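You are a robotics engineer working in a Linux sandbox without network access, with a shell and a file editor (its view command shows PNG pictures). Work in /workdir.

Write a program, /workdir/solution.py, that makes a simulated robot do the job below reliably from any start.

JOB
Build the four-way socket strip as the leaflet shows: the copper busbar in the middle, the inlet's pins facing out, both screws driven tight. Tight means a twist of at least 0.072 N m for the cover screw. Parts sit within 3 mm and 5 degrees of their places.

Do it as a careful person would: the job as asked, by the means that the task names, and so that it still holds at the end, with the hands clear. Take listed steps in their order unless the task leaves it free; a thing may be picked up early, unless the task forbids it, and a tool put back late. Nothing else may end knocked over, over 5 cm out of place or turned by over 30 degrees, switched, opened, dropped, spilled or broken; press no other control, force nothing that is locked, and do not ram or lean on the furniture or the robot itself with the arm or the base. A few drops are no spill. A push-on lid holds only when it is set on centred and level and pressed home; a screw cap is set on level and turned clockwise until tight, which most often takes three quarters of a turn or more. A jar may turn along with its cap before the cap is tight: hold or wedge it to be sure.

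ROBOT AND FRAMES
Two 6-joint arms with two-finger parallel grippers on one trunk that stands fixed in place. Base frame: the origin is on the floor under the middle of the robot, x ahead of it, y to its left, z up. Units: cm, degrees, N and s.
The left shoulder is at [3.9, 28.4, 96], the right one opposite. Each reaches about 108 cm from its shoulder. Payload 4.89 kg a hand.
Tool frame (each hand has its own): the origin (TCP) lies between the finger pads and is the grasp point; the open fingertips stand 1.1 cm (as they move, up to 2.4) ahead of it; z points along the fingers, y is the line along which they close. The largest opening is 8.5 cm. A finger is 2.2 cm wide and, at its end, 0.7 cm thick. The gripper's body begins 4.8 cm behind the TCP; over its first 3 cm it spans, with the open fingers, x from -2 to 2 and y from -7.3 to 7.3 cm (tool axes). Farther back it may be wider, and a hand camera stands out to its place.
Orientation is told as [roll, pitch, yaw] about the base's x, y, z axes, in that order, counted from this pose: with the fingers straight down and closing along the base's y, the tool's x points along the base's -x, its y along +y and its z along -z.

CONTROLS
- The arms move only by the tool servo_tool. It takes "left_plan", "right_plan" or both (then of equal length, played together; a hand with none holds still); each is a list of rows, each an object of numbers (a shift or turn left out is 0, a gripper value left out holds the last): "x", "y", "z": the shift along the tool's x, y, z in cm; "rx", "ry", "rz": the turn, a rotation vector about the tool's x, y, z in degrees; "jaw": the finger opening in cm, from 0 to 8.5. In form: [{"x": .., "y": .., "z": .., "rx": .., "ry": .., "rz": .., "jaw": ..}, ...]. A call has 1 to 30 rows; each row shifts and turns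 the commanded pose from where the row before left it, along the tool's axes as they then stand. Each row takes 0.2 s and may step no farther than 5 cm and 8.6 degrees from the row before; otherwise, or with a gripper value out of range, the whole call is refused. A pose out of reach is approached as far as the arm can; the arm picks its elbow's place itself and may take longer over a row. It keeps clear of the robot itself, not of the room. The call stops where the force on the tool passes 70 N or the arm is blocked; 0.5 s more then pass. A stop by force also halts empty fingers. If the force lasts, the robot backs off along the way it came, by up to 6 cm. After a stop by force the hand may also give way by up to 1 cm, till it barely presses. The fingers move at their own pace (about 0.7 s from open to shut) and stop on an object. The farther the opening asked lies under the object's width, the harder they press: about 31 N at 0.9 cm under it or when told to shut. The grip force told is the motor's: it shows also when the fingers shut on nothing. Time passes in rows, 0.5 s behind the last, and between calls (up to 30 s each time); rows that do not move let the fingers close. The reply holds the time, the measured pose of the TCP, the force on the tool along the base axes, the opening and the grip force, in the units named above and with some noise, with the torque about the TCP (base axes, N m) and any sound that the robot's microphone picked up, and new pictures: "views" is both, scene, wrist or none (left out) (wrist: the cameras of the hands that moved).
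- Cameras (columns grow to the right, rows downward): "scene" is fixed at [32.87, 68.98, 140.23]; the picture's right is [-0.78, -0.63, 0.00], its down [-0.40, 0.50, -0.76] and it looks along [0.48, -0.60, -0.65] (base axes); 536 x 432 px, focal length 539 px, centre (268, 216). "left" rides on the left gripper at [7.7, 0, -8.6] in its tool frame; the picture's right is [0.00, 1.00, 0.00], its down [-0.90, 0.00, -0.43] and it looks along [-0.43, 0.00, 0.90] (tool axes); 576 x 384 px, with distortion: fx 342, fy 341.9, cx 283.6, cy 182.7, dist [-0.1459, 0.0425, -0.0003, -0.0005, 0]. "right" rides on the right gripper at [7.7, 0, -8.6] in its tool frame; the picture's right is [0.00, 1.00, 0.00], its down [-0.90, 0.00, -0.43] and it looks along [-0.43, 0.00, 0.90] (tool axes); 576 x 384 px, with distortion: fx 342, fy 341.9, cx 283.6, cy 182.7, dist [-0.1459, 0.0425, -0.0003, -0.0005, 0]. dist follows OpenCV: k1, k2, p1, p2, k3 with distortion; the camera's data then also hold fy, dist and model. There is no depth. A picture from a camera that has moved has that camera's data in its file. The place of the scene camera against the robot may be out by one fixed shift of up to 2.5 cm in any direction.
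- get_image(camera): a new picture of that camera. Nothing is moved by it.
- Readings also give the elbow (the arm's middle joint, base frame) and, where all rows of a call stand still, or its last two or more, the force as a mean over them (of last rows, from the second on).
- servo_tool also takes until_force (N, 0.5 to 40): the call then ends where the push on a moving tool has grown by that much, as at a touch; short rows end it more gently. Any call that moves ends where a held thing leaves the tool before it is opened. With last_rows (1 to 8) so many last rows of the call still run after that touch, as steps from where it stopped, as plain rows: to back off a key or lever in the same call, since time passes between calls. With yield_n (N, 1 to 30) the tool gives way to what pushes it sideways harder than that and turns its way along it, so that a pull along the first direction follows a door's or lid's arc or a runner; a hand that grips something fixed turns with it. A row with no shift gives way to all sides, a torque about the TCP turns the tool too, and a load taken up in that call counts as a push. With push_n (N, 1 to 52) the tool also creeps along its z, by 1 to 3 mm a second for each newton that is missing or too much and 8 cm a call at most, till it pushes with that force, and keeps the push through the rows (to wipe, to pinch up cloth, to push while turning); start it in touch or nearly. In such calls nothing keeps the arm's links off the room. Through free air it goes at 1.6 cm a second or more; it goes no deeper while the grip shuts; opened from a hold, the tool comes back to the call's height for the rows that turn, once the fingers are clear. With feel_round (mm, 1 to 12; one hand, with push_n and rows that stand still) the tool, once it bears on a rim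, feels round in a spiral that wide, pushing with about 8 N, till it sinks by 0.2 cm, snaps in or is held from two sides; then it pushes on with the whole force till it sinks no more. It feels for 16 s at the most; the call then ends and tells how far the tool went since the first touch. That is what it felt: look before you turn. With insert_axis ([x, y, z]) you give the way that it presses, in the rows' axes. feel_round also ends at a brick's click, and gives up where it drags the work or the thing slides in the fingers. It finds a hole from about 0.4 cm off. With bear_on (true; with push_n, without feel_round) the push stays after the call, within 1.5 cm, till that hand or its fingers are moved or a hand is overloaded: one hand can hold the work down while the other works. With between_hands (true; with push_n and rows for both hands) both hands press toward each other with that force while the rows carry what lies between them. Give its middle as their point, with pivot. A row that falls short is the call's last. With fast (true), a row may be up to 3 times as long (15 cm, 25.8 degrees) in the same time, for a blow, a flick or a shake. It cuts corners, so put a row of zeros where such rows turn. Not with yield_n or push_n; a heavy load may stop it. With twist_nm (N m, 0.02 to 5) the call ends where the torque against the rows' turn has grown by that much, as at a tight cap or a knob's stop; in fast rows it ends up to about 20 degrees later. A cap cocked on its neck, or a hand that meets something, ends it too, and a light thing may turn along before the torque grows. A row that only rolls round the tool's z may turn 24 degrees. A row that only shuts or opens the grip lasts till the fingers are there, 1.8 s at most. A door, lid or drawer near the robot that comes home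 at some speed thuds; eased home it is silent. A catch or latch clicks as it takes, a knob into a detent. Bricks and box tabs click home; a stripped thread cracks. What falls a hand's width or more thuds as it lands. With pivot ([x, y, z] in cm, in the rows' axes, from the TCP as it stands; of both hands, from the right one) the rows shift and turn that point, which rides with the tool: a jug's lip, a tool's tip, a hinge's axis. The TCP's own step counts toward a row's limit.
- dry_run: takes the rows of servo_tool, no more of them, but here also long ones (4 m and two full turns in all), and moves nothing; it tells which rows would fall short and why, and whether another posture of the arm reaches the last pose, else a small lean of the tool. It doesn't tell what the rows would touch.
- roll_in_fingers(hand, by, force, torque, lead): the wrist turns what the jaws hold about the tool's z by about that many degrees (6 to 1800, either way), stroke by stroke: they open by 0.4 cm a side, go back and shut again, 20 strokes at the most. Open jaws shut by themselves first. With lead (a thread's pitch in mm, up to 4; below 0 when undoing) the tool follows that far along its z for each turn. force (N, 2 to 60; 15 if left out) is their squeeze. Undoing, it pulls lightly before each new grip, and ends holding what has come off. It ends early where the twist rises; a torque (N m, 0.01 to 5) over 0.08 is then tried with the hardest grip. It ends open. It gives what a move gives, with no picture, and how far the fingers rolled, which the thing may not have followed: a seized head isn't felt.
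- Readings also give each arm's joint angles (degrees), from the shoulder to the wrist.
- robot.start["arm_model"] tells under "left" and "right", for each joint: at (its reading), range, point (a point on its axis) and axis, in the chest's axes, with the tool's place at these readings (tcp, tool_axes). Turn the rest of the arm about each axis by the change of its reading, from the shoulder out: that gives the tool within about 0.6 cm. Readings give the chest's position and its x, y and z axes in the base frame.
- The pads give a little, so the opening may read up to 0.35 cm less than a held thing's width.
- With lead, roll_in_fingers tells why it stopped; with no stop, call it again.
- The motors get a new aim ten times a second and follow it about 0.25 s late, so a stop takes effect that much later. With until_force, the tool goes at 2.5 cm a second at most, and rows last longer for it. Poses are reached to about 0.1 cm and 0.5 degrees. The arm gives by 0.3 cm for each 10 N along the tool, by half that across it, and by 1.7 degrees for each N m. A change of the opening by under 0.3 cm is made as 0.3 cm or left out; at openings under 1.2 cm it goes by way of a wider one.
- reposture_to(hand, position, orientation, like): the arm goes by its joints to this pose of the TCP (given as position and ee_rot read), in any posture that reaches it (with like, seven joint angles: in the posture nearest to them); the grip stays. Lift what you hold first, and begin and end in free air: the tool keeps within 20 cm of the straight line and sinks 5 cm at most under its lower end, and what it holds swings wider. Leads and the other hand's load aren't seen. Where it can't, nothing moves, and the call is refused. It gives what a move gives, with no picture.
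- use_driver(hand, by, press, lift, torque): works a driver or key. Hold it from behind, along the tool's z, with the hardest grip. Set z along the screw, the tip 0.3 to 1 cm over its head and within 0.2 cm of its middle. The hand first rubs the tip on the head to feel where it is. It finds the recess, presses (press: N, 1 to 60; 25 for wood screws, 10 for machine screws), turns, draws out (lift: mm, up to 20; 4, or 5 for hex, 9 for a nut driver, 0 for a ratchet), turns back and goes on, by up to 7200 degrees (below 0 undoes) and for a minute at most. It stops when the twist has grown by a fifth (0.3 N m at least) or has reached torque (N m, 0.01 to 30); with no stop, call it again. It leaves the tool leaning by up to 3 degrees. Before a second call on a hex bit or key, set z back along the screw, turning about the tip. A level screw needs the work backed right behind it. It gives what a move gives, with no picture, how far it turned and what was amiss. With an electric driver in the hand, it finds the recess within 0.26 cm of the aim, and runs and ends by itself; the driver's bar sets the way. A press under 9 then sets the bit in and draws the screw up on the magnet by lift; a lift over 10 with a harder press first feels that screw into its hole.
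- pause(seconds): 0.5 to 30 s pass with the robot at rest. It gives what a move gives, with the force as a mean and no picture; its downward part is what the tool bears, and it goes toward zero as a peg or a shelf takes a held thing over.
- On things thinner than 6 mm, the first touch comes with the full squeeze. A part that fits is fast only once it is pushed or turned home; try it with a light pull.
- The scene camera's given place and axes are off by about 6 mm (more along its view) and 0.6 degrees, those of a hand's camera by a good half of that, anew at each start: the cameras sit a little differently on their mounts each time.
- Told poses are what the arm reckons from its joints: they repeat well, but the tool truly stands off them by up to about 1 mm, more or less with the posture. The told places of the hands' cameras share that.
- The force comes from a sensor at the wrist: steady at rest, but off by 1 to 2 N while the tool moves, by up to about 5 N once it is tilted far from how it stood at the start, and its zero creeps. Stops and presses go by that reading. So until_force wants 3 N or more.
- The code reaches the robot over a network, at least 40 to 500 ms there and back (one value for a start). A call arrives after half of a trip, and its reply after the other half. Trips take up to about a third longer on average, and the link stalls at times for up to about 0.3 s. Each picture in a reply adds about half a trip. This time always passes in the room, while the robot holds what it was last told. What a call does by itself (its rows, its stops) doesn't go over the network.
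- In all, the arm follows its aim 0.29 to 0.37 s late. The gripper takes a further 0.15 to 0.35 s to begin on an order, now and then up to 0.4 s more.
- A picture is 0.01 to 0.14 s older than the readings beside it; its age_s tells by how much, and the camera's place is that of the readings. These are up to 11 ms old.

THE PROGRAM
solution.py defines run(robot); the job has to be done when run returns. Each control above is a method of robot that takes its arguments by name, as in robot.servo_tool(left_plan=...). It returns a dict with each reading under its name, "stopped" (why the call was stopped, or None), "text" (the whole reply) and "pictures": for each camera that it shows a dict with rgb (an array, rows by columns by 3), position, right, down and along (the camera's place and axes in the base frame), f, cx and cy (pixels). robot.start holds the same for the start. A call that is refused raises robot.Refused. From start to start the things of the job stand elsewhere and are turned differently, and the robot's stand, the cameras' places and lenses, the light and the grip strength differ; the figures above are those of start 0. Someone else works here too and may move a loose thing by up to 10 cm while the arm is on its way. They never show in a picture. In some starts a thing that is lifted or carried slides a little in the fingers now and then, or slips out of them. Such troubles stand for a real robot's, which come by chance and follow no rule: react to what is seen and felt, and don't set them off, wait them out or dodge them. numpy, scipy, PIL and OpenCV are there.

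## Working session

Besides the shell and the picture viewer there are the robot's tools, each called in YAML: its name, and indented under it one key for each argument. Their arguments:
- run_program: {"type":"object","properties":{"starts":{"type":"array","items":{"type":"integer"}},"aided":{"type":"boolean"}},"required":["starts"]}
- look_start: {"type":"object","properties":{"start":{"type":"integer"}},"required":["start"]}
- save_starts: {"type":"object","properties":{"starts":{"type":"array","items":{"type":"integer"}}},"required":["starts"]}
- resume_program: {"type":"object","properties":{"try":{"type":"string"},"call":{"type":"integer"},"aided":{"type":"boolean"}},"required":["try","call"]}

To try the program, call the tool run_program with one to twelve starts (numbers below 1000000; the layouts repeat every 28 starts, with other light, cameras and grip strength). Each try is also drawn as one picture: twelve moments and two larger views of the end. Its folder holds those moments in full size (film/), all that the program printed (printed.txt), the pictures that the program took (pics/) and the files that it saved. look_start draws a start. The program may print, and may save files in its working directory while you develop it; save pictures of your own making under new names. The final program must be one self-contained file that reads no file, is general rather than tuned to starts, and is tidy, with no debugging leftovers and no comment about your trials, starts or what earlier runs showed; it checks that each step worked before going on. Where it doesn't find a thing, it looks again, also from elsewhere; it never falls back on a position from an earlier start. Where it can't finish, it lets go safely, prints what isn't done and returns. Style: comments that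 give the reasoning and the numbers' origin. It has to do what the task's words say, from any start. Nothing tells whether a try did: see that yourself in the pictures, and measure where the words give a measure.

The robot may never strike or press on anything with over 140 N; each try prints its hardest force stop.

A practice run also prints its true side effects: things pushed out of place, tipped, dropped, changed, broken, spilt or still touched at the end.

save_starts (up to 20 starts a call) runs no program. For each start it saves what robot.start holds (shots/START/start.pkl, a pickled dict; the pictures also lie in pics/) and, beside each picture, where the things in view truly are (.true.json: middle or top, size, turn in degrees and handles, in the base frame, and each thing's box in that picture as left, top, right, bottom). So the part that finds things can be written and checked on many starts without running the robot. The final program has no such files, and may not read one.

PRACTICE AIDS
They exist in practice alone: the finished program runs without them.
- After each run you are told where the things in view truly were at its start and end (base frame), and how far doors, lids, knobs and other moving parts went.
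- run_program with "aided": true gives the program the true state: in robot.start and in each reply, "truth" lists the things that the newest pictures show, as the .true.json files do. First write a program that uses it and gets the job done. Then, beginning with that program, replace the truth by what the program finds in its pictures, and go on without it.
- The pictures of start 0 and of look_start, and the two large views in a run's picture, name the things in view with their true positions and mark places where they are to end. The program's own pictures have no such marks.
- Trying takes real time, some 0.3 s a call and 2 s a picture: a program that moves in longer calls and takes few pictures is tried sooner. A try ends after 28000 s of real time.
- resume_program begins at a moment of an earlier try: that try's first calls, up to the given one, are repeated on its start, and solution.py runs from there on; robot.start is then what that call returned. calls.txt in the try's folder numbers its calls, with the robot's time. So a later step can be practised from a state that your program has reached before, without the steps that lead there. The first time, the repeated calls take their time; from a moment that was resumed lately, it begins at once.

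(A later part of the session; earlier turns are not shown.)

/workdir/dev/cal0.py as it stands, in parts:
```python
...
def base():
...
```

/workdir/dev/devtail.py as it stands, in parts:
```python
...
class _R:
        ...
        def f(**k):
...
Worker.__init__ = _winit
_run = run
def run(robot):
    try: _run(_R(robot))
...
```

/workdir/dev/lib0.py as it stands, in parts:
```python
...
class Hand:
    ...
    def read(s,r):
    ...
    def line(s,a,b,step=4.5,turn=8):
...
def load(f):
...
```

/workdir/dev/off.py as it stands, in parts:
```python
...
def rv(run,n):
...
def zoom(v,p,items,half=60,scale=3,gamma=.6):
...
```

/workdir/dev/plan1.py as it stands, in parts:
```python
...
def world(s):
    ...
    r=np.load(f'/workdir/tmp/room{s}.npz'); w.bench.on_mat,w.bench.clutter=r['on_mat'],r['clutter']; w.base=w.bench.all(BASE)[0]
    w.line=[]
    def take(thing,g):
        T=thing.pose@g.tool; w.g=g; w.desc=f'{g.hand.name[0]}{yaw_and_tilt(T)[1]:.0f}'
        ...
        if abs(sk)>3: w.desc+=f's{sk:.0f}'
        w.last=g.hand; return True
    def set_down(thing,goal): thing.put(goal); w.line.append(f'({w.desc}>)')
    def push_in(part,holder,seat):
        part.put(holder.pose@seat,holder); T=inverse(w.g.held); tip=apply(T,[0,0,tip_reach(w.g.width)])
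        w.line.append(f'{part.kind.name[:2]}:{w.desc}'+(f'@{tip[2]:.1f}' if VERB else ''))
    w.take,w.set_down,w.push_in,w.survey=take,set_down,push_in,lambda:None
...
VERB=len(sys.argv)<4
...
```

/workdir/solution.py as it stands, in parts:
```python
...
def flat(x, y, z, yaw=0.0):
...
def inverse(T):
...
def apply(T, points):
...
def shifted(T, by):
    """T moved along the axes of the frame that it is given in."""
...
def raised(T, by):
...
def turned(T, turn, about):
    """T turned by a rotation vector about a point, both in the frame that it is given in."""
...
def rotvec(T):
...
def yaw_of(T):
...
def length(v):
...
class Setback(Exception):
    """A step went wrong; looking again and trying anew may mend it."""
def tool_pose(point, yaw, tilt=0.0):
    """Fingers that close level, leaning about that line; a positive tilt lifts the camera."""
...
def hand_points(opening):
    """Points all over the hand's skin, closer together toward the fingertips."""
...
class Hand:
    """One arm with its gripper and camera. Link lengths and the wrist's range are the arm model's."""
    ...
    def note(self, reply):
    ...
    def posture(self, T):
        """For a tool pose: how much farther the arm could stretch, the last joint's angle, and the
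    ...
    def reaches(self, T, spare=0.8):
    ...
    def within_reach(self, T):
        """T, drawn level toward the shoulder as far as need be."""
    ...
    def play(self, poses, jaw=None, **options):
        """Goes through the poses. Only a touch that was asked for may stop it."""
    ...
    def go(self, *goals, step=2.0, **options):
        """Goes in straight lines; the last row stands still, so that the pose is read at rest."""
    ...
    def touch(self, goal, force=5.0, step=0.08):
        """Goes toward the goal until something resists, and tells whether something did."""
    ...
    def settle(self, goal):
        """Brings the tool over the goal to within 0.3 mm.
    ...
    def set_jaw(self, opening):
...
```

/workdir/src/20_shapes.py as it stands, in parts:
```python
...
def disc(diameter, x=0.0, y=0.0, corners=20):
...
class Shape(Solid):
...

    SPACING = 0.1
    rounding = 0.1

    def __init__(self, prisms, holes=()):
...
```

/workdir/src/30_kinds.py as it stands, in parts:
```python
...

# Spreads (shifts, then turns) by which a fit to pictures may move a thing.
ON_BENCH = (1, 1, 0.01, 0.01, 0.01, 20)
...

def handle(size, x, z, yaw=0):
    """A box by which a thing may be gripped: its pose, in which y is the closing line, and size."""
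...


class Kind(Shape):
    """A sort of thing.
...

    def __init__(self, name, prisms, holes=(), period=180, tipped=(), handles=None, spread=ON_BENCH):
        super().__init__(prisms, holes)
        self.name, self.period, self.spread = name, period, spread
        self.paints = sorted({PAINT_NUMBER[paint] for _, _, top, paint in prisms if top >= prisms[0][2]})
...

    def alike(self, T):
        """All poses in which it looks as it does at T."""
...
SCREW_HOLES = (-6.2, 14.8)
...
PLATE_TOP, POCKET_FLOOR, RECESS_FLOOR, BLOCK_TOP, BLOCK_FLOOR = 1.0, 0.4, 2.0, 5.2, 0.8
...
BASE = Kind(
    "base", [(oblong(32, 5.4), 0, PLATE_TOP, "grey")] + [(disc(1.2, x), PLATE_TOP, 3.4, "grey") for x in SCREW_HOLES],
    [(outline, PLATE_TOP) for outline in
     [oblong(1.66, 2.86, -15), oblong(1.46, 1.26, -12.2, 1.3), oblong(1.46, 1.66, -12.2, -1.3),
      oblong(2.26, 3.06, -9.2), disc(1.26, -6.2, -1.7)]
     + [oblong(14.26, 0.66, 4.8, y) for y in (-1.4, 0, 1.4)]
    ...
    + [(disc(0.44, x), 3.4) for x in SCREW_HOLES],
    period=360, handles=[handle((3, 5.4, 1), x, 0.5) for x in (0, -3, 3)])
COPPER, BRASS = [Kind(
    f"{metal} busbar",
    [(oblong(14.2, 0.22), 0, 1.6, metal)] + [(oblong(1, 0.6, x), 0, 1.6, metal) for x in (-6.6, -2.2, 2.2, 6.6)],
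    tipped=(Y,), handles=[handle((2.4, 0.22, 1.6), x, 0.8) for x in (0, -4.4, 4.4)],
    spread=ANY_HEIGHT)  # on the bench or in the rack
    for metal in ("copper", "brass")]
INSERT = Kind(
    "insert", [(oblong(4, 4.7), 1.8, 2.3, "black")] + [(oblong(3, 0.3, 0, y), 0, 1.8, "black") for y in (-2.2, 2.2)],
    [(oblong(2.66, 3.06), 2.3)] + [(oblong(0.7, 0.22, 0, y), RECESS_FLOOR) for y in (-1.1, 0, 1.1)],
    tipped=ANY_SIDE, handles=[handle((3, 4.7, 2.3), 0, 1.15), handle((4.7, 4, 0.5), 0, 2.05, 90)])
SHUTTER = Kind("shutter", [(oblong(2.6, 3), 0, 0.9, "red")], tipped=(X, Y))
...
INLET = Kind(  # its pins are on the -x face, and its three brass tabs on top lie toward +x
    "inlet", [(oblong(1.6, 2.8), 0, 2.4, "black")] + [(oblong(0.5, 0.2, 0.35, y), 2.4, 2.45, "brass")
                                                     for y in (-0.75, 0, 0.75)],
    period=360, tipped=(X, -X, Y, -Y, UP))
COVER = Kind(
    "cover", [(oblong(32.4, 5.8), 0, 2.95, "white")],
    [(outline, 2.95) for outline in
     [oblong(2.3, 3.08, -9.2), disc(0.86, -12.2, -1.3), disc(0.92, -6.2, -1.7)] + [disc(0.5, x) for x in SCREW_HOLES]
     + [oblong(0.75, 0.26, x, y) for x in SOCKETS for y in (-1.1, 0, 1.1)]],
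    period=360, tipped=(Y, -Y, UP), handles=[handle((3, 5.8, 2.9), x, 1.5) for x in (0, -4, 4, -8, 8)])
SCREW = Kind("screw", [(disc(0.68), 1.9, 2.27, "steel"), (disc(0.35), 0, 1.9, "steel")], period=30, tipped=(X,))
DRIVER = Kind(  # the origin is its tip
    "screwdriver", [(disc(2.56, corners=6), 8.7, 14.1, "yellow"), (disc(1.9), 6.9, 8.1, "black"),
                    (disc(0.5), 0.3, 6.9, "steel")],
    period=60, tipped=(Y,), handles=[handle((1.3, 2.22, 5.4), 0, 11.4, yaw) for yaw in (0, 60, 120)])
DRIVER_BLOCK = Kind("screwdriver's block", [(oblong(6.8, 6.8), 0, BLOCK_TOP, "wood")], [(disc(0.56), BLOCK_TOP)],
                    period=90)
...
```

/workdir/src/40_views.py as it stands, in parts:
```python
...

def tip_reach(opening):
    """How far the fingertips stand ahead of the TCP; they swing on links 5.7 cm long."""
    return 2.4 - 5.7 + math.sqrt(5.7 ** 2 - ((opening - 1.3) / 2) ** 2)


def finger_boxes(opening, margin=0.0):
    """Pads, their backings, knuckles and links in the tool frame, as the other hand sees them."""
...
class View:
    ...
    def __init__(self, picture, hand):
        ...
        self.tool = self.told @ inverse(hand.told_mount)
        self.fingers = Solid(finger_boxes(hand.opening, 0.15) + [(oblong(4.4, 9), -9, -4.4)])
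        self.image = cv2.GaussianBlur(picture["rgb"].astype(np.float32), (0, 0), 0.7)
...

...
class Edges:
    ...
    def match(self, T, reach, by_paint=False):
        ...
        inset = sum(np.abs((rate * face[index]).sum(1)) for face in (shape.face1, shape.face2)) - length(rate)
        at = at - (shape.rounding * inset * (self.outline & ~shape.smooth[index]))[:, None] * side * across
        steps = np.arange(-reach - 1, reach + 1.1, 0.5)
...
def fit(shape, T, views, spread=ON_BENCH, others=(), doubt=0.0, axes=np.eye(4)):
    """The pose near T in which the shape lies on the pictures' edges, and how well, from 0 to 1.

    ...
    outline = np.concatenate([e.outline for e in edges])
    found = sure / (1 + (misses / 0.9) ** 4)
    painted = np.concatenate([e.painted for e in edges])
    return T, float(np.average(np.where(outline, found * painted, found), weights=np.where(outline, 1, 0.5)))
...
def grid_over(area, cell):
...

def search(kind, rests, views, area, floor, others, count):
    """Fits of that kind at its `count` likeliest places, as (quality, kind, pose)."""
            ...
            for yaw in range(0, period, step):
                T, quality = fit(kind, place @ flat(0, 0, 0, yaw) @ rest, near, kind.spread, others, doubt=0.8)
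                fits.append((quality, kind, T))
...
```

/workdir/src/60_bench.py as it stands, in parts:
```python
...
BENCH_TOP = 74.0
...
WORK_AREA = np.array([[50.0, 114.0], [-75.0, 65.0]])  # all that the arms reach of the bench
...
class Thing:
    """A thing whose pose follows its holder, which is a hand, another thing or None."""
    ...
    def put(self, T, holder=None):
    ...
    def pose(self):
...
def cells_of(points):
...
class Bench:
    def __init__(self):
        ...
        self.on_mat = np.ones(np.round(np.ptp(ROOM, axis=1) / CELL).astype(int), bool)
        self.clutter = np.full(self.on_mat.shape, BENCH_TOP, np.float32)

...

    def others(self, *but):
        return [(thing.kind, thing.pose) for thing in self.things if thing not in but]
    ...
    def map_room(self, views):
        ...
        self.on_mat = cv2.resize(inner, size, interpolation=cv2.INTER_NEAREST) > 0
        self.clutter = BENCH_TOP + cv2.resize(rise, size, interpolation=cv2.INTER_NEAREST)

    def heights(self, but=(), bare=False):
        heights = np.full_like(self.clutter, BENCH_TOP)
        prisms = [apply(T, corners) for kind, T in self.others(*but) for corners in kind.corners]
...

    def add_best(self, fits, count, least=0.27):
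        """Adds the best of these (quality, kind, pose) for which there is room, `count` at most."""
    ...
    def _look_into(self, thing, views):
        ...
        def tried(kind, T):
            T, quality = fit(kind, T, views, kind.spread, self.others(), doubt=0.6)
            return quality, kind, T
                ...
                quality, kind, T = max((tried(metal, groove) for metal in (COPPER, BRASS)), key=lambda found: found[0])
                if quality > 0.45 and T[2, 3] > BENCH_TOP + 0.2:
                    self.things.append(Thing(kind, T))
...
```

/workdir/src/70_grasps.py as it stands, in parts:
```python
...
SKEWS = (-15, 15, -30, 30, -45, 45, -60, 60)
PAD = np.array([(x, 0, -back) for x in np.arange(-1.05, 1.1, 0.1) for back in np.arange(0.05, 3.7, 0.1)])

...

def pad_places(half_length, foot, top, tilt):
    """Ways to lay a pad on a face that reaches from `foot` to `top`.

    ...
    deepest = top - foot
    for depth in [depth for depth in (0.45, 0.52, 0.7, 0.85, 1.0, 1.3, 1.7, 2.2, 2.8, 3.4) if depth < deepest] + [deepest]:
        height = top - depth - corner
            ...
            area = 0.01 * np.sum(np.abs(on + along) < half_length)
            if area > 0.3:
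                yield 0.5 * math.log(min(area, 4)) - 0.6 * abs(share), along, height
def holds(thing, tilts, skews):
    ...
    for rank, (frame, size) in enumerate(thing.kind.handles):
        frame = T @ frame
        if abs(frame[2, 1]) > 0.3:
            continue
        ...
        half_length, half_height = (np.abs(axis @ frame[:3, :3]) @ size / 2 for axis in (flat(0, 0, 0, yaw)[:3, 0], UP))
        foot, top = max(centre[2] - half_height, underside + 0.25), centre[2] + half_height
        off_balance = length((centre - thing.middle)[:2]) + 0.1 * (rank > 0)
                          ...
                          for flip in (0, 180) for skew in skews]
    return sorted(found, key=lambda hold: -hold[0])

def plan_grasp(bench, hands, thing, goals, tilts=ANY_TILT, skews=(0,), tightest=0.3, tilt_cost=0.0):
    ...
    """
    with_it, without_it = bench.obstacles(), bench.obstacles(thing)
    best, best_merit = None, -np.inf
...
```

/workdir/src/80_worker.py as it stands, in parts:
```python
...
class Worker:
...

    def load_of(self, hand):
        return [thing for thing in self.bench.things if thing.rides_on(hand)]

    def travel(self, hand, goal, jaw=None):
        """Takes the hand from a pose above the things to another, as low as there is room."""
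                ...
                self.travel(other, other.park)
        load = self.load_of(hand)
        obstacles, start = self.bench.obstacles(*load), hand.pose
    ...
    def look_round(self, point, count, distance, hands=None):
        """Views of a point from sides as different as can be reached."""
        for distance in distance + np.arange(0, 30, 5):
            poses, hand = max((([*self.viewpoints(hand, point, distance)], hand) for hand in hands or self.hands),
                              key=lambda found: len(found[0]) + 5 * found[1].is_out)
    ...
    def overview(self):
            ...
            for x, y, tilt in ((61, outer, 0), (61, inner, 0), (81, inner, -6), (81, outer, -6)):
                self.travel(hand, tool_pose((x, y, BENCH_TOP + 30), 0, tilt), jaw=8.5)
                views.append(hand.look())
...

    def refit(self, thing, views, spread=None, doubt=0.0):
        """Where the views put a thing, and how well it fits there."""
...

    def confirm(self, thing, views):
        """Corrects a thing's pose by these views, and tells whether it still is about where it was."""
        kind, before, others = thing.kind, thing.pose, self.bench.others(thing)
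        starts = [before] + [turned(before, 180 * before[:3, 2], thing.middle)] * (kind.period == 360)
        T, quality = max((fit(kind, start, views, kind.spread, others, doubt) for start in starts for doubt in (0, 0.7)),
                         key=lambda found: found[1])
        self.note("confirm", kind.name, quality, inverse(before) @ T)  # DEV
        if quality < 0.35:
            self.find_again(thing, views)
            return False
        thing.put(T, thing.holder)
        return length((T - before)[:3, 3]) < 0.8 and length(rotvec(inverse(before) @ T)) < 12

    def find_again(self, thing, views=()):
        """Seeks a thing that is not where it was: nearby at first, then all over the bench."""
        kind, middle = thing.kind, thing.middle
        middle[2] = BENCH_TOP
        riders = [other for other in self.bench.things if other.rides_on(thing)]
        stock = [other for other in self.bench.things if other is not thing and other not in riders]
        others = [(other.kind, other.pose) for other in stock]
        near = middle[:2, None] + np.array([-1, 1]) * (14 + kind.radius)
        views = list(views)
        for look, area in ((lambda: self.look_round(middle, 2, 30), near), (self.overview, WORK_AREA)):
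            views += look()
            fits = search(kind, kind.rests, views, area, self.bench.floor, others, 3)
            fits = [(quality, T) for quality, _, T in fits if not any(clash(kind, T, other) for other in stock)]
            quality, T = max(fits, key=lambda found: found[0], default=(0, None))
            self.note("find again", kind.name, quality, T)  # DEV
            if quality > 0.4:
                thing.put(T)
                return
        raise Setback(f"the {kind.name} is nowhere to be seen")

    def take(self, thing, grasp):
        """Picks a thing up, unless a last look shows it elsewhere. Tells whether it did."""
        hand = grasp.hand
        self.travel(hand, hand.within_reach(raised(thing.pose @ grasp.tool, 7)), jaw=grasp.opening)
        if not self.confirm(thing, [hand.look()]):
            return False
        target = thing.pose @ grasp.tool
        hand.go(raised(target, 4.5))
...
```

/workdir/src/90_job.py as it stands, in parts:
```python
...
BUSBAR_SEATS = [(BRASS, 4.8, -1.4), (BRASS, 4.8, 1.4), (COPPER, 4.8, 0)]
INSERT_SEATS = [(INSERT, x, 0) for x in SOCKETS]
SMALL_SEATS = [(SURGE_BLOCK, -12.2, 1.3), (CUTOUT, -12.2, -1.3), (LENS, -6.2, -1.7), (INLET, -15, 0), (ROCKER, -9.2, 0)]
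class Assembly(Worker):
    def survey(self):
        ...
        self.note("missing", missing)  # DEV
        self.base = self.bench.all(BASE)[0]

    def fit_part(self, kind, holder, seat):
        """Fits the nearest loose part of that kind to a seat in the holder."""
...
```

```bash
cd /workdir
python3 - <<'EOF'
import re
p='/workdir/src/20_shapes.py'; s=open(p).read()
s=s.replace("    SPACING = 0.1\n    rounding = 0.1\n","    SPACING = 0.1\n    ROUNDING = 0.07  # radius of the moulded edges\n")
open(p,'w').write(s)
p='/workdir/src/40_views.py'; s=open(p).read()
s=s.replace("shape.rounding","shape.ROUNDING")
s=s.replace("finger_boxes(hand.opening, 0.15)","finger_boxes(hand.opening + 0.3, 0.15)")
s=s.replace("    found = sure / (1 + (misses / 0.9) ** 4)\n","    found = sure / (1 + (misses / np.maximum(0.9, 0.045 * length(rate))) ** 4)\n")
s=s.replace("near, kind.spread, others, doubt=0.8)","near, spread, others, doubt=0.8)")
s=s.replace("def search(kind, rests, views, area, floor, others, count):","def search(kind, rests, views, area, floor, others, count, spread=ON_BENCH):")
s=s.replace('''

def tip_reach(''','''
# Spreads (shifts, then turns) by which a fit may move a thing.
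ON_BENCH = (1, 1, 0.005, 0.01, 0.01, 20)
ANY_HEIGHT = (1, 1, 0.5, 0.01, 0.01, 20)
ANY_POSE = (1, 1, 1, 15, 15, 20)


def tip_reach(''',1)
open(p,'w').write(s)
p='/workdir/src/30_kinds.py'; s=open(p).read()
i=s.index("# Spreads"); j=s.index("def handle")
s=s[:i]+"\n"+s[j:]
s=s.replace(", handles=None, spread=ON_BENCH):",", handles=None):").replace("self.name, self.period, self.spread = name, period, spread","self.name, self.period = name, period")
s=s.replace(''' for x in (0, -4.4, 4.4)],
    spread=ANY_HEIGHT)  # on the bench or in the rack
''',''' for x in (0, -4.4, 4.4)])
''')
s=s.replace("for x in (0, -3, 3)])","for x in (0, -3, 3, -6, 6)])")
s=s.replace('''SCREW = Kind("screw", [(disc(0.68), 1.9, 2.27, "steel"), (disc(0.35), 0, 1.9, "steel")], period=30, tipped=(X,))''',
'''SCREW = Kind(  # the origin is its tip
    "screw", [(disc(0.68), 1.9, 2.27, "steel"), (disc(0.35), 0, 1.9, "steel")], period=30, tipped=(X,),
    handles=[handle((0.68, 0.68, 0.37), 0, 2.08, yaw) for yaw in range(0, 180, 30)])''')
open(p,'w').write(s)

p='/workdir/src/60_bench.py'; s=open(p).read()
s=s.replace("T, quality = fit(kind, T, views, kind.spread, self.others(), doubt=0.6)","T, quality = fit(kind, T, views, ON_BENCH, self.others(), doubt=0.6)")
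s=s.replace("if quality > 0.45 and T[2, 3] > BENCH_TOP + 0.2:","if quality > 0.45:")
s=s.replace("heights = np.full_like(self.clutter, BENCH_TOP)","heights = np.zeros_like(self.clutter)")
s=s.replace("self.clutter = np.full(self.on_mat.shape, BENCH_TOP, np.float32)","self.clutter = np.full(self.on_mat.shape, BENCH_TOP - 0.1, np.float32)  # fingertips may graze the mat")
s=s.replace("self.clutter = BENCH_TOP + cv2.resize","self.clutter = BENCH_TOP - 0.1 + cv2.resize")
s=s.replace('''    def others(self, *but):''','''    def carried_by(self, holder):
        """The things that move with a hand or a thing, the thing itself included."""
        return [thing for thing in self.things if thing is holder or thing.rides_on(holder)]

    def others(self, *but):''')
s=s.replace('''    def add_best(''','''    def free_places(self, thing, rest, yaws, cost):
        """For each yaw the most open place for a thing, allowing for `cost` of its outline's points.

        Gives (merit, pose), best first; room counts up to the 3.5 cm that the fingers can use.
        """
        grid, room = grid_over(WORK_AREA, 1.0), self.room_around(*self.carried_by(thing))
        half = np.ptp(apply(rest, thing.kind.hull), axis=0)[:2] / 2
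        footprint = np.array([*itertools.product(*(np.linspace(-h, h, 2 + int(h)) for h in half))])
        places = []
        for yaw in yaws:
            points = grid[:, :, None] + footprint @ flat(0, 0, 0, yaw)[:2, :2].T
            free = room[cells_of(points)].min(2)
            merit = np.where(free > 1.1, np.minimum(free, 3.5) - cost(points), -np.inf)
            merit -= 0.02 * length(grid - thing.middle[:2])
            best = np.unravel_index(np.argmax(merit), merit.shape)
            if np.isfinite(merit[best]):
                places.append((merit[best], flat(*grid[best], BENCH_TOP, yaw) @ rest))
        return sorted(places, key=lambda place: -place[0])

    def add_best(''')
open(p,'w').write(s)

p='/workdir/src/70_grasps.py'; s=open(p).read()
s=s.replace("            if area > 0.3:","            if area > min(0.3, 0.25 * half_length * deepest):")
s=s.replace("foot, top = max(centre[2] - half_height, underside + 0.25), centre[2] + half_height","top = centre[2] + half_height\n        foot = max(centre[2] - half_height, underside + (0.25 if top - underside > 0.8 else 0.04))")
s=s.replace("bench.obstacles(), bench.obstacles(thing)","bench.obstacles(), bench.obstacles(*bench.carried_by(thing))")
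s=s.replace("    for depth in [depth for depth in (0.45, 0.52, 0.7, 0.85, 1.0, 1.3, 1.7, 2.2, 2.8, 3.4) if depth < deepest] + [deepest]:",
"    for depth in sorted({min(depth, deepest) for depth in DEPTHS if depth > 0.6 or deepest > 0.64 or top - foot < 0.55}):")
s=s.replace("sorted({min(depth, deepest) for depth in DEPTHS if depth > 0.6 or deepest > 0.64 or top - foot < 0.55})","sorted({min(depth, deepest) for depth in depths})")
s=s.replace("def pad_places(half_length, foot, top, tilt):","def pad_places(half_length, foot, top, tilt, depths):")
s=s.replace("pad_places(half_length, foot, top, tilt):\n                tip","pad_places(half_length, foot, top, tilt, DEPTHS[-1:] if low else DEPTHS):\n                tip")
s=s.replace("        foot = max(centre[2] - half_height, underside + (0.25 if top - underside > 0.8 else 0.04))",
"        low = top - underside < 0.8  # a screw, which is taken with the fingertips on the mat\n        foot = max(centre[2] - half_height, underside + (0.02 if low else 0.25))")
s=s.replace("PAD = np","DEPTHS = (0.45, 0.52, 0.7, 0.85, 1.0, 1.3, 1.7, 2.2, 2.8, 3.5)  # of the fingertips under a handle's top\nPAD = np")
s=s.replace('''        frame = T @ frame
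        if abs(frame[2, 1]) > 0.3:''','''        frame = T @ frame
        if abs(frame[2, 1]) > 0.26:''')
s=s.replace('''    return sorted(found, key=lambda hold: -hold[0])''','''    return sorted(found, key=lambda hold: -hold[0])''')
open(p,'w').write(s)

p='/workdir/src/80_worker.py'; s=open(p).read()
s=s.replace('''    def load_of(self, hand):
        return [thing for thing in self.bench.things if thing.rides_on(hand)]

''','')
s=s.replace("load = self.load_of(hand)","load = self.bench.carried_by(hand)")
s=s.replace('''        for distance in distance + np.arange(0, 30, 5):
            poses, hand = max((([*self.viewpoints(hand, point, distance)], hand) for hand in hands or self.hands),''',
'''        hands = hands or [hand for hand in self.hands if not self.bench.carried_by(hand)]
        for distance in distance + np.arange(0, 30, 5):
            poses, hand = max((([*self.viewpoints(hand, point, distance)], hand) for hand in hands),''')
s=s.replace('''                self.travel(hand, tool_pose((x, y, BENCH_TOP + 30), 0, tilt), jaw=8.5)''','''                self.travel(hand, tool_pose((x, y, BENCH_TOP + 30), 0, tilt), None if self.bench.carried_by(hand) else 8.5)''')
i=s.index("    def refit(")
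s=s[:i]+'''    def confirm(self, thing, views):
        """Corrects a thing's pose by these views, and tells whether it still is about where it was."""
        kind, before, others = thing.kind, thing.pose, self.bench.others(thing)
        starts = [before] + [turned(before, 180 * before[:3, 2], thing.middle)] * (kind is INLET)
        fits = [fit(kind, start, views, ON_BENCH, others, doubt) for doubt in (0, 0.7) for start in starts]
        T, quality = max(fits, key=lambda found: found[1] - 0.1 * length((found[0] - before)[:3, 3]))
        self.note("confirm", kind.name, quality, inverse(before) @ T, *[f[1] for f in fits])  # DEV
        if quality < 0.35:
            self.find_again(thing, views)
            return False
        thing.put(T, thing.holder)
        return length((T - before)[:3, 3]) < 0.8 and length(rotvec(inverse(before) @ T)) < 12

    def find_again(self, thing, views=()):
        """Seeks a thing that is not where it was: nearby at first, then all over the bench."""
        kind, middle = thing.kind, np.r_[thing.middle[:2], BENCH_TOP]
        stock = [other for other in self.bench.things if other not in self.bench.carried_by(thing)]
        others = [(other.kind, other.pose) for other in stock]
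        near = middle[:2, None] + np.array([-1, 1]) * (14 + kind.radius)
        views = list(views)
        for look, area in ((lambda: self.look_round(middle, 2, 30), near), (self.overview, WORK_AREA)):
            views += look()
            fits = search(kind, kind.rests, views, area, self.bench.floor, others, 3)
            fits = [(quality, T) for quality, _, T in fits if not any(clash(kind, T, other) for other in stock)]
            quality, T = max(fits, key=lambda found: found[0], default=(0, None))
            self.note("find again", kind.name, quality, T)  # DEV
            if quality > 0.4:
                thing.put(T)
                return
        raise Setback(f"the {kind.name} is nowhere to be seen")

    def take(self, thing, grasp):
        """Picks a thing up, unless a last look shows it elsewhere. Tells whether it did."""
        hand = grasp.hand
        self.travel(hand, hand.within_reach(raised(thing.pose @ grasp.tool, 7)), jaw=grasp.opening)
        if not self.confirm(thing.holder if thing.kind is DRIVER and thing.holder else thing, [hand.look()]):
            return False
        target = thing.pose @ grasp.tool
        on_mat = apply(target, hand_points(round(grasp.width, 1)))[:, 2].min() < BENCH_TOP + 0.1
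        hand.go(raised(target, 4.5))
        if hand.touch(raised(target, 1.0), 8, 0.5) or hand.touch(raised(target, -0.3 * on_mat), 5, 0.1 if on_mat else 0.2):
            self.note("touch on the way in", hand.pose[2, 3] - target[2, 3])  # DEV
            if hand.pose[2, 3] > target[2, 3] + 0.25:
                raise Setback(f"the fingers met something on the way to the {thing.kind.name}")
        hand.set_jaw(0)
        # The jaws centre and square the thing; its other offsets stay as they were on the bench.
        miss = target[:3, :3].T @ ((target - hand.pose)[:3, 3] * (1, 1, not on_mat))
        thing.put(hand.pose @ pose(miss * (1, 0, 1)) @ grasp.held, hand)
        self.note("gripped", thing.kind.name, hand.opening, grasp.width, inverse(hand.pose) @ target)  # DEV
        lift = BLOCK_TOP + 1 if thing.kind is DRIVER else 4.5
        hand.go(raised(hand.pose, lift - 1.5), hand.within_reach(raised(hand.pose, lift)), step=0.8)
        if not max(0.08, grasp.width - 0.35) < hand.opening < grasp.width + 0.8:
            raise Setback(f"the {thing.kind.name} is not in the jaws as it should be")
        return True

    def fetch(self, thing, plan):
        """Gets a thing into a hand with a grasp made by `plan`, moving it first if none suits."""
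        for _ in range(6):
            grasp = plan()
            self.note("plan", thing.kind.name, grasp)  # DEV
            if not grasp:
                self.bring_near(thing.holder if thing.kind is DRIVER and thing.holder else thing, plan)
            elif self.take(thing, grasp):
                return grasp
        raise Setback(f"the {thing.kind.name} could not be taken")

    def measure_held(self, thing, view):
        """Finds how a thing sits in the jaws. They fix it across the pads, but it may have slid."""
        others, start = self.bench.others(thing), view.tool @ thing.local
        T, quality = fit(thing.kind, start, [view], (0.1, 0.02, 0.01, 0.03, 0.05, 0.1), others, axes=view.tool)
        slid, better = fit(thing.kind, start, [view], (0.5, 0.02, 0.5, 0.1, 10, 0.1), others, 0.6, view.tool)
        self.note("held", thing.kind.name, quality, inverse(view.tool) @ T @ inverse(thing.local), better, inverse(view.tool) @ slid @ inverse(thing.local))  # DEV
        if better > quality + 0.15:
            T, quality = slid, better
        if quality > 0.25:
            thing.local = inverse(view.tool) @ T

    def let_go(self, thing, T, holder=None):
        hand = thing.holder
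        hand.set_jaw(hand.opening + RELEASE)
        thing.put(T, holder)
        hand.go(raised(hand.pose, 4), hand.within_reach(raised(hand.pose, 7)), step=1.0)

    def set_down(self, thing, goal):
        hand = thing.holder
        self.travel(hand, hand.within_reach(raised(goal @ inverse(thing.local), 4.5)))
        self.measure_held(thing, hand.look())
        target = goal @ inverse(thing.local)
        hand.go(raised(target, 1.2))
        hand.touch(raised(target, -0.6), 4, 0.1)
        self.note("set down", hand.pose[2, 3] - target[2, 3])  # DEV
        self.let_go(thing, goal)

    def move(self, thing, goals):
        """Carries a thing to one of these poses on the bench; tells whether any grasp allows that."""
        for skews in ((0,), SKEWS):
            grasp = plan_grasp(self.bench, self.hands, thing, goals, ANY_TILT, skews)
            if grasp:
                self.note("move", thing.kind.name, grasp)  # DEV
                if self.take(thing, grasp):
                    self.set_down(thing, grasp.goal)
                return True
        return False

    def bring_near(self, thing, plan):
        """Moves a thing that is too far, hemmed in or tipped over to where `plan` finds a grasp."""
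        def beyond_reach(points):
            return 0.5 * sum(np.maximum(length(points.mean(2) - hand.shoulder[:2]) - 84, 0) for hand in self.hands)

        def suits(goal):
            before = thing.pose
            thing.put(goal)
            grasp = plan()
            thing.put(before)
            return grasp is not None

        places = [[T for _, T in self.bench.free_places(thing, rest, range(0, 360, 30), beyond_reach)]
                  for rest in thing.kind.rests]
        if not (self.move(thing, [*filter(suits, places[thing.kind is SCREW])])
                or self.move(thing, sum(places[1:], []))):
            raise Setback(f"no hand can take the {thing.kind.name} where it lies")
'''
open(p,'w').write(s)

p='/workdir/src/90_job.py'; s=open(p).read()
i=s.index("    def fit_part(")
s=s[:i]+'''    def aim_at(self, part, holder):
        """Measures the held part and what takes it in one picture, so that the arm's errors cancel."""
        view = part.holder.look()
        self.measure_held(part, view)
        return self.confirm(holder if holder.kind is DRIVER_BLOCK else self.base, [view])

    def push_in(self, part, holder, seat, depth):
        """Lowers the held part into a seat whose rim is `depth` above it, and lets go."""
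        hand = part.holder

        def goal(height=0.0):
            return raised(holder.pose @ seat @ inverse(part.local), height)

        for _ in range(3):
            if part.kind is COVER:  # it would hide the base
                self.travel(hand, hand.within_reach(shifted(goal(4.5), 6.5 * holder.pose[:3, 1] * np.sign(-holder.pose[0, 1]))))
            else:
                self.travel(hand, hand.within_reach(goal(depth + 4)))
            if not self.aim_at(part, holder):
                continue
            if not hand.reaches(goal(), 0.2):
                break
            hand.go(hand.within_reach(goal(depth + 4)), goal(depth + 1.6))
            hand.go(goal(depth + 0.6), step=0.6)
            if part.kind is not COVER and not self.aim_at(part, holder):
                continue
            hand.settle(goal(depth + 0.6))
            self.note("settled", inverse(goal(depth + 0.6)) @ hand.pose)  # DEV
            hand.touch(raised(hand.pose, -depth - 1))
            self.note("touch gap", hand.pose[2, 3] - goal()[2, 3], inverse(goal()) @ hand.pose, hand.force)  # DEV
            if hand.pose[2, 3] - goal()[2, 3] > 0.6 * min(depth, 0.4):
                hand.play([hand.pose] * 3, push_n=10, feel_round=3, insert_axis=[*map(float, -hand.pose[2, :3])])
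                hand.touch(raised(hand.pose, -depth))
                self.note("felt", hand.pose[2, 3] - goal()[2, 3], inverse(goal()) @ hand.pose, hand.force)  # DEV
            if hand.pose[2, 3] - goal()[2, 3] < 0.6 * min(depth, 0.4):
                self.let_go(part, holder.pose @ seat, holder)
                T, quality = fit(part.kind, part.pose, [hand.look()], ANY_HEIGHT, self.bench.others(part))
                self.note("seated", quality, inverse(part.pose) @ T)  # DEV
                return
            hand.go(raised(hand.pose, 2), step=0.6)
        raise Setback(f"the {part.kind.name} does not go into its seat")

    def fit_part(self, kind, holder, seat, depth=0.6, tilts=UPRIGHT):
        """Fits the nearest loose part of that kind to a seat in the holder."""
        def plan():
            return plan_grasp(self.bench, self.hands, part, kind.alike(holder.pose @ seat), tilts, tightest=0, tilt_cost=0.02)

        part = min((thing for thing in self.bench.all(kind) if thing.holder is None),
                   key=lambda thing: length(thing.middle - apply(holder.pose, seat[:3, 3])))
        grasp = self.fetch(part, plan)
        self.push_in(part, holder, inverse(holder.pose) @ grasp.goal, depth)
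        return part

    @property
    def driving_hand(self):
        return min(self.hands, key=lambda hand: length(hand.shoulder - self.bench.all(DRIVER)[0].middle))

    def place_base(self):
        """Shifts the base, if need be, so that the screwdriver's hand reaches both screws upright."""
        def beyond_reach(points):
            return np.maximum(length(points - self.driving_hand.shoulder[:2]).max(-1) - 87, 0)

        for _ in range(4):
            if beyond_reach(apply(self.base.pose, [(x, 0, 0) for x in SCREW_HOLES])[:, :2]) < 1:
                return
            places = self.bench.free_places(self.base, np.eye(4), yaw_of(self.base.pose) + np.arange(-30, 31, 15), beyond_reach)
            if not self.move(self.base, [T for merit, T in places if merit > places[0][0] - 0.3]):
                break
        raise Setback("there is no place for the base within the screwdriver's reach")

    def drive_screws(self):
        driver, hand = self.bench.all(DRIVER)[0], self.driving_hand
        self.fetch(driver, lambda: plan_grasp(self.bench, [hand], driver, DRIVER.alike(raised(driver.pose, 5)), (0,)))
        for screw in self.bench.all(SCREW):
            def goal(height):
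                poses = [flat(*apply(screw.pose, (0, 0, 2.27 + height)), yaw) @ inverse(driver.local) for yaw in range(0, 360, 15)]
                return min(poses, key=lambda T: abs(hand.posture(T)[1]))

            self.travel(hand, goal(3))
            view = hand.look()
            self.measure_held(driver, view)
            self.confirm(self.base, [view])
            T, quality = fit(SCREW, screw.pose, [view], (0.03, 0.03, 1, 0.01, 0.01, 0.01), self.bench.others(screw), 0.6)
            self.note("screw", quality, inverse(self.base.pose) @ T)  # DEV
            screw.put(T, screw.holder)
            hand.go(goal(0.7), step=0.5)
            hand.settle(goal(0.7))
            hand.look()  # DEV
            for _ in range(3):
                reply = hand.note(self.robot.use_driver(hand=hand.name, by=3600, press=10, lift=4, torque=0.1))
                self.note("drove", inverse(goal(0)) @ hand.pose, reply["stopped"], {k: v for k, v in reply.items() if not k.startswith(("left", "right", "chest", "text", "pic"))})  # DEV
                if reply["stopped"]:
                    break
            hand.go(raised(hand.pose, 3), step=0.6)
            hand.look()  # DEV

    def put_driver_back(self):
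        driver, block = self.bench.all(DRIVER)[0], self.bench.all(DRIVER_BLOCK)[0]
        hand = driver.holder
        seats = [flat(0, 0, BLOCK_FLOOR, yaw) for yaw in range(0, 360, 30)]
        seat = min(seats, key=lambda seat: abs(hand.posture(block.pose @ seat @ inverse(driver.local))[1]))
        self.push_in(driver, block, seat, BLOCK_TOP - BLOCK_FLOOR)
        if length((block.pose - self.block_home)[:2, 3]) > 2.5:
            goals = [shifted(self.block_home @ flat(0, 0, 0, yaw), -short * X) for yaw in (0, -10, 10) for short in (0, 1.5)]
            self.move(block, goals)

    def steps(self):
        def part(kind, x, y):
            return lambda: self.fit_part(kind, self.base, pose((x, y, POCKET_FLOOR)))

        def shutter(number):
            return lambda: self.fit_part(SHUTTER, self.bench.all(INSERT)[number], pose((0, 0, RECESS_FLOOR)), 0.3)

        def screw(x):
            return lambda: self.fit_part(SCREW, self.base, pose((x, 0, COVER_SEAT + 2.95 - 0.6)), 0.6, (60, 55))

        return ([self.survey] + [part(*seat) for seat in BUSBAR_SEATS + INSERT_SEATS] + [shutter(n) for n in range(4)]
                + [part(*seat) for seat in SMALL_SEATS]
                + [self.place_base, lambda: self.fit_part(COVER, self.base, pose((0, 0, COVER_SEAT)), 0.3)]
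                + [screw(x) for x in SCREW_HOLES] + [self.drive_screws, self.put_driver_back])

    def work(self):
        for step in self.steps():
            step()
        for hand in self.hands:
            self.travel(hand, hand.park)


def run(robot):
    Assembly(robot).work()
'''
s=s.replace("        self.base = self.bench.all(BASE)[0]\n","        self.base, self.block_home = self.bench.all(BASE)[0], self.bench.all(DRIVER_BLOCK)[0].pose\n")
s=s.replace("INSERT_SEATS =","COVER_SEAT = 0.7\nINSERT_SEATS =")
open(p,'w').write(s)

p='/workdir/dev/devtail.py'; s=open(p).read()
s=s.replace("_run = run\n",'''def _save(w, n):
    T = w.bench.things; idx = lambda h: h.name if isinstance(h, Hand) else T.index(h) if h else None
    pickle.dump(dict(things=[(t.kind.name, t.local, idx(t.holder)) for t in T], on_mat=np.packbits(w.bench.on_mat), clutter=w.bench.clutter[::5, ::5].copy(),
        hands=[(h.told_mount, h.mount_error, h.pose, h.opening) for h in w.hands], home=w.block_home, S={k: v for k, v in _S.items() if k != 'w'}), open(f'state{n:02d}.pkl', 'wb'))
def _load(w, f):
    d = pickle.load(open(f, 'rb')); K = {k.name: k for k in globals().values() if isinstance(k, Kind)}
    T = w.bench.things = [Thing(K[n], l) for n, l, _ in d['things']]
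    for t, (_, _, h) in zip(T, d['things']): t.holder = None if h is None else T[h] if isinstance(h, int) else w.hands[h == 'right']
    w.bench.on_mat = np.unpackbits(d['on_mat']).reshape(w.bench.on_mat.shape) > 0; w.bench.clutter = np.kron(d['clutter'], np.ones((5, 5), np.float32))
    for h, x in zip(w.hands, d['hands']): h.told_mount, h.mount_error, h.pose, h.opening = x
    w.base, w.block_home = w.bench.all(BASE)[0], d['home']; _S.update(d['S'])
RESUME = None
_steps = Assembly.steps
def _dsteps(self):
    first = 0
    if RESUME:
        _load(self, f'/workdir/runs/{RESUME[0]}/state{RESUME[1]:02d}.pkl'); first = RESUME[1]
    for n, step in enumerate(_steps(self)):
        if n >= first:
            if n: _save(self, n); self.note('=== step', n)
            yield step
Assembly.steps = _dsteps
_hinit = Hand.__init__
def _hi(self, robot, name):
    if RESUME: robot.start = pickle.load(open('/workdir/shots/0/start.pkl', 'rb'))
    _hinit(self, robot, name)
Hand.__init__ = _hi
_run = run
''')
open(p,'w').write(s)
EOF
cat > dev/build.sh <<'EOF'
#!/bin/bash
# dev/build.sh [run step]: builds solution.py with dev logging; with arguments, for resuming at that step
cd /workdir; cat src/*.py dev/devtail.py > solution.py
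if [ -n "$1" ]; then sed -i "s/^RESUME = None/RESUME = ('$1', $2)/" solution.py; grep "=== step $2\$" runs/$1/log.txt; fi
python3 -m py_compile solution.py; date
EOF
chmod +x dev/build.sh
python3 - <<'EOF'
p='/workdir/dev/plan1.py'; s=open(p).read()
s=s.replace("def push_in(part,holder,seat):","def push_in(part,holder,seat,depth):")
s=s.replace("w.last=g.hand; return True","w.last=g.hand; g.hand.pose=T; thing.put(T@g.held,g.hand); return True")
s=s.replace("def set_down(thing,goal): thing.put(goal); w.line.append(f'({w.desc}>)')","def set_down(thing,goal): d=length(goal[:2,3]-thing.pose[:2,3]); thing.put(goal); w.line.append(f'({thing.kind.name[:2]}{thing.kind.name[-1]}:{w.desc}>{d:.0f})')")
s=s.replace("    w.line=[]\n","""    w.line=[]; blk=w.bench.all(DRIVER_BLOCK)[0]; w.block_home=blk.pose; dr=w.bench.all(DRIVER)[0]; dr.put(dr.pose,blk); w.travel=lambda *a:None
    for t in w.bench.things:
        if t.kind in (COPPER,BRASS): t.local[2,3]=74.4 if t.local[2,3]>74.2 else 74
    def drive():
        hand=w.driving_hand; w.fetch(dr, lambda: plan_grasp(w.bench, [hand], dr, DRIVER.alike(raised(dr.pose, 5)), (0,)))
    w.drive_screws=drive
""")
s=s.replace("        w.line.append(f'{part.kind.name[:2]}:{w.desc}'","        if part.kind in (COPPER,COVER,SCREW,DRIVER) or VERB: w.line.append(f'{part.kind.name[:3]}:{w.desc}'")
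open(p,'w').write(s)
EOF
export OMP_NUM_THREADS=1 OPENBLAS_NUM_THREADS=1; (python3 dev/plan1.py 0 > tmp/a.txt 2>&1 &  python3 dev/plan1.py 17 > tmp/b.txt 2>&1; wait); cat tmp/a.txt tmp/b.txt | sed 's/-0/0/g'
```

```text
0 21s bra:l0@0.8 bra:l0@0.8 cop:l0@1.1 ins:l0@1.0 ins:l0@1.0 ins:l0@1.0 ins:l0@1.0 shu:r0@0.4 shu:r0@0.4 (shr:r-25s30>40) shu:r0@0.4 shu:r0@0.4 sur:l0@0.9 cut:r-10@1.1 pil:l0@0.6 inl:r-20@1.9 roc:l0@0.9 (bae:r0>12) cov:l0@0.8 !!no hand can take the screw where it lies
17 35s bra:r0@0.8 bra:r0@0.8 (cor:l-47s30>49) cop:r0@1.1 ins:r0@1.0 (int:l-15>20) ins:r0@1.0 ins:r0@1.0 ins:r-10@1.2 shu:r0@0.4 shu:r0@0.4 shu:r0@0.4 shu:r0@0.4 sur:l0@0.9 cut:r0@0.9 pil:r0@1.0 inl:r0@0.7 roc:r-10@2.8 cov:r0@0.8 !!no hand can take the screw where it lies
```

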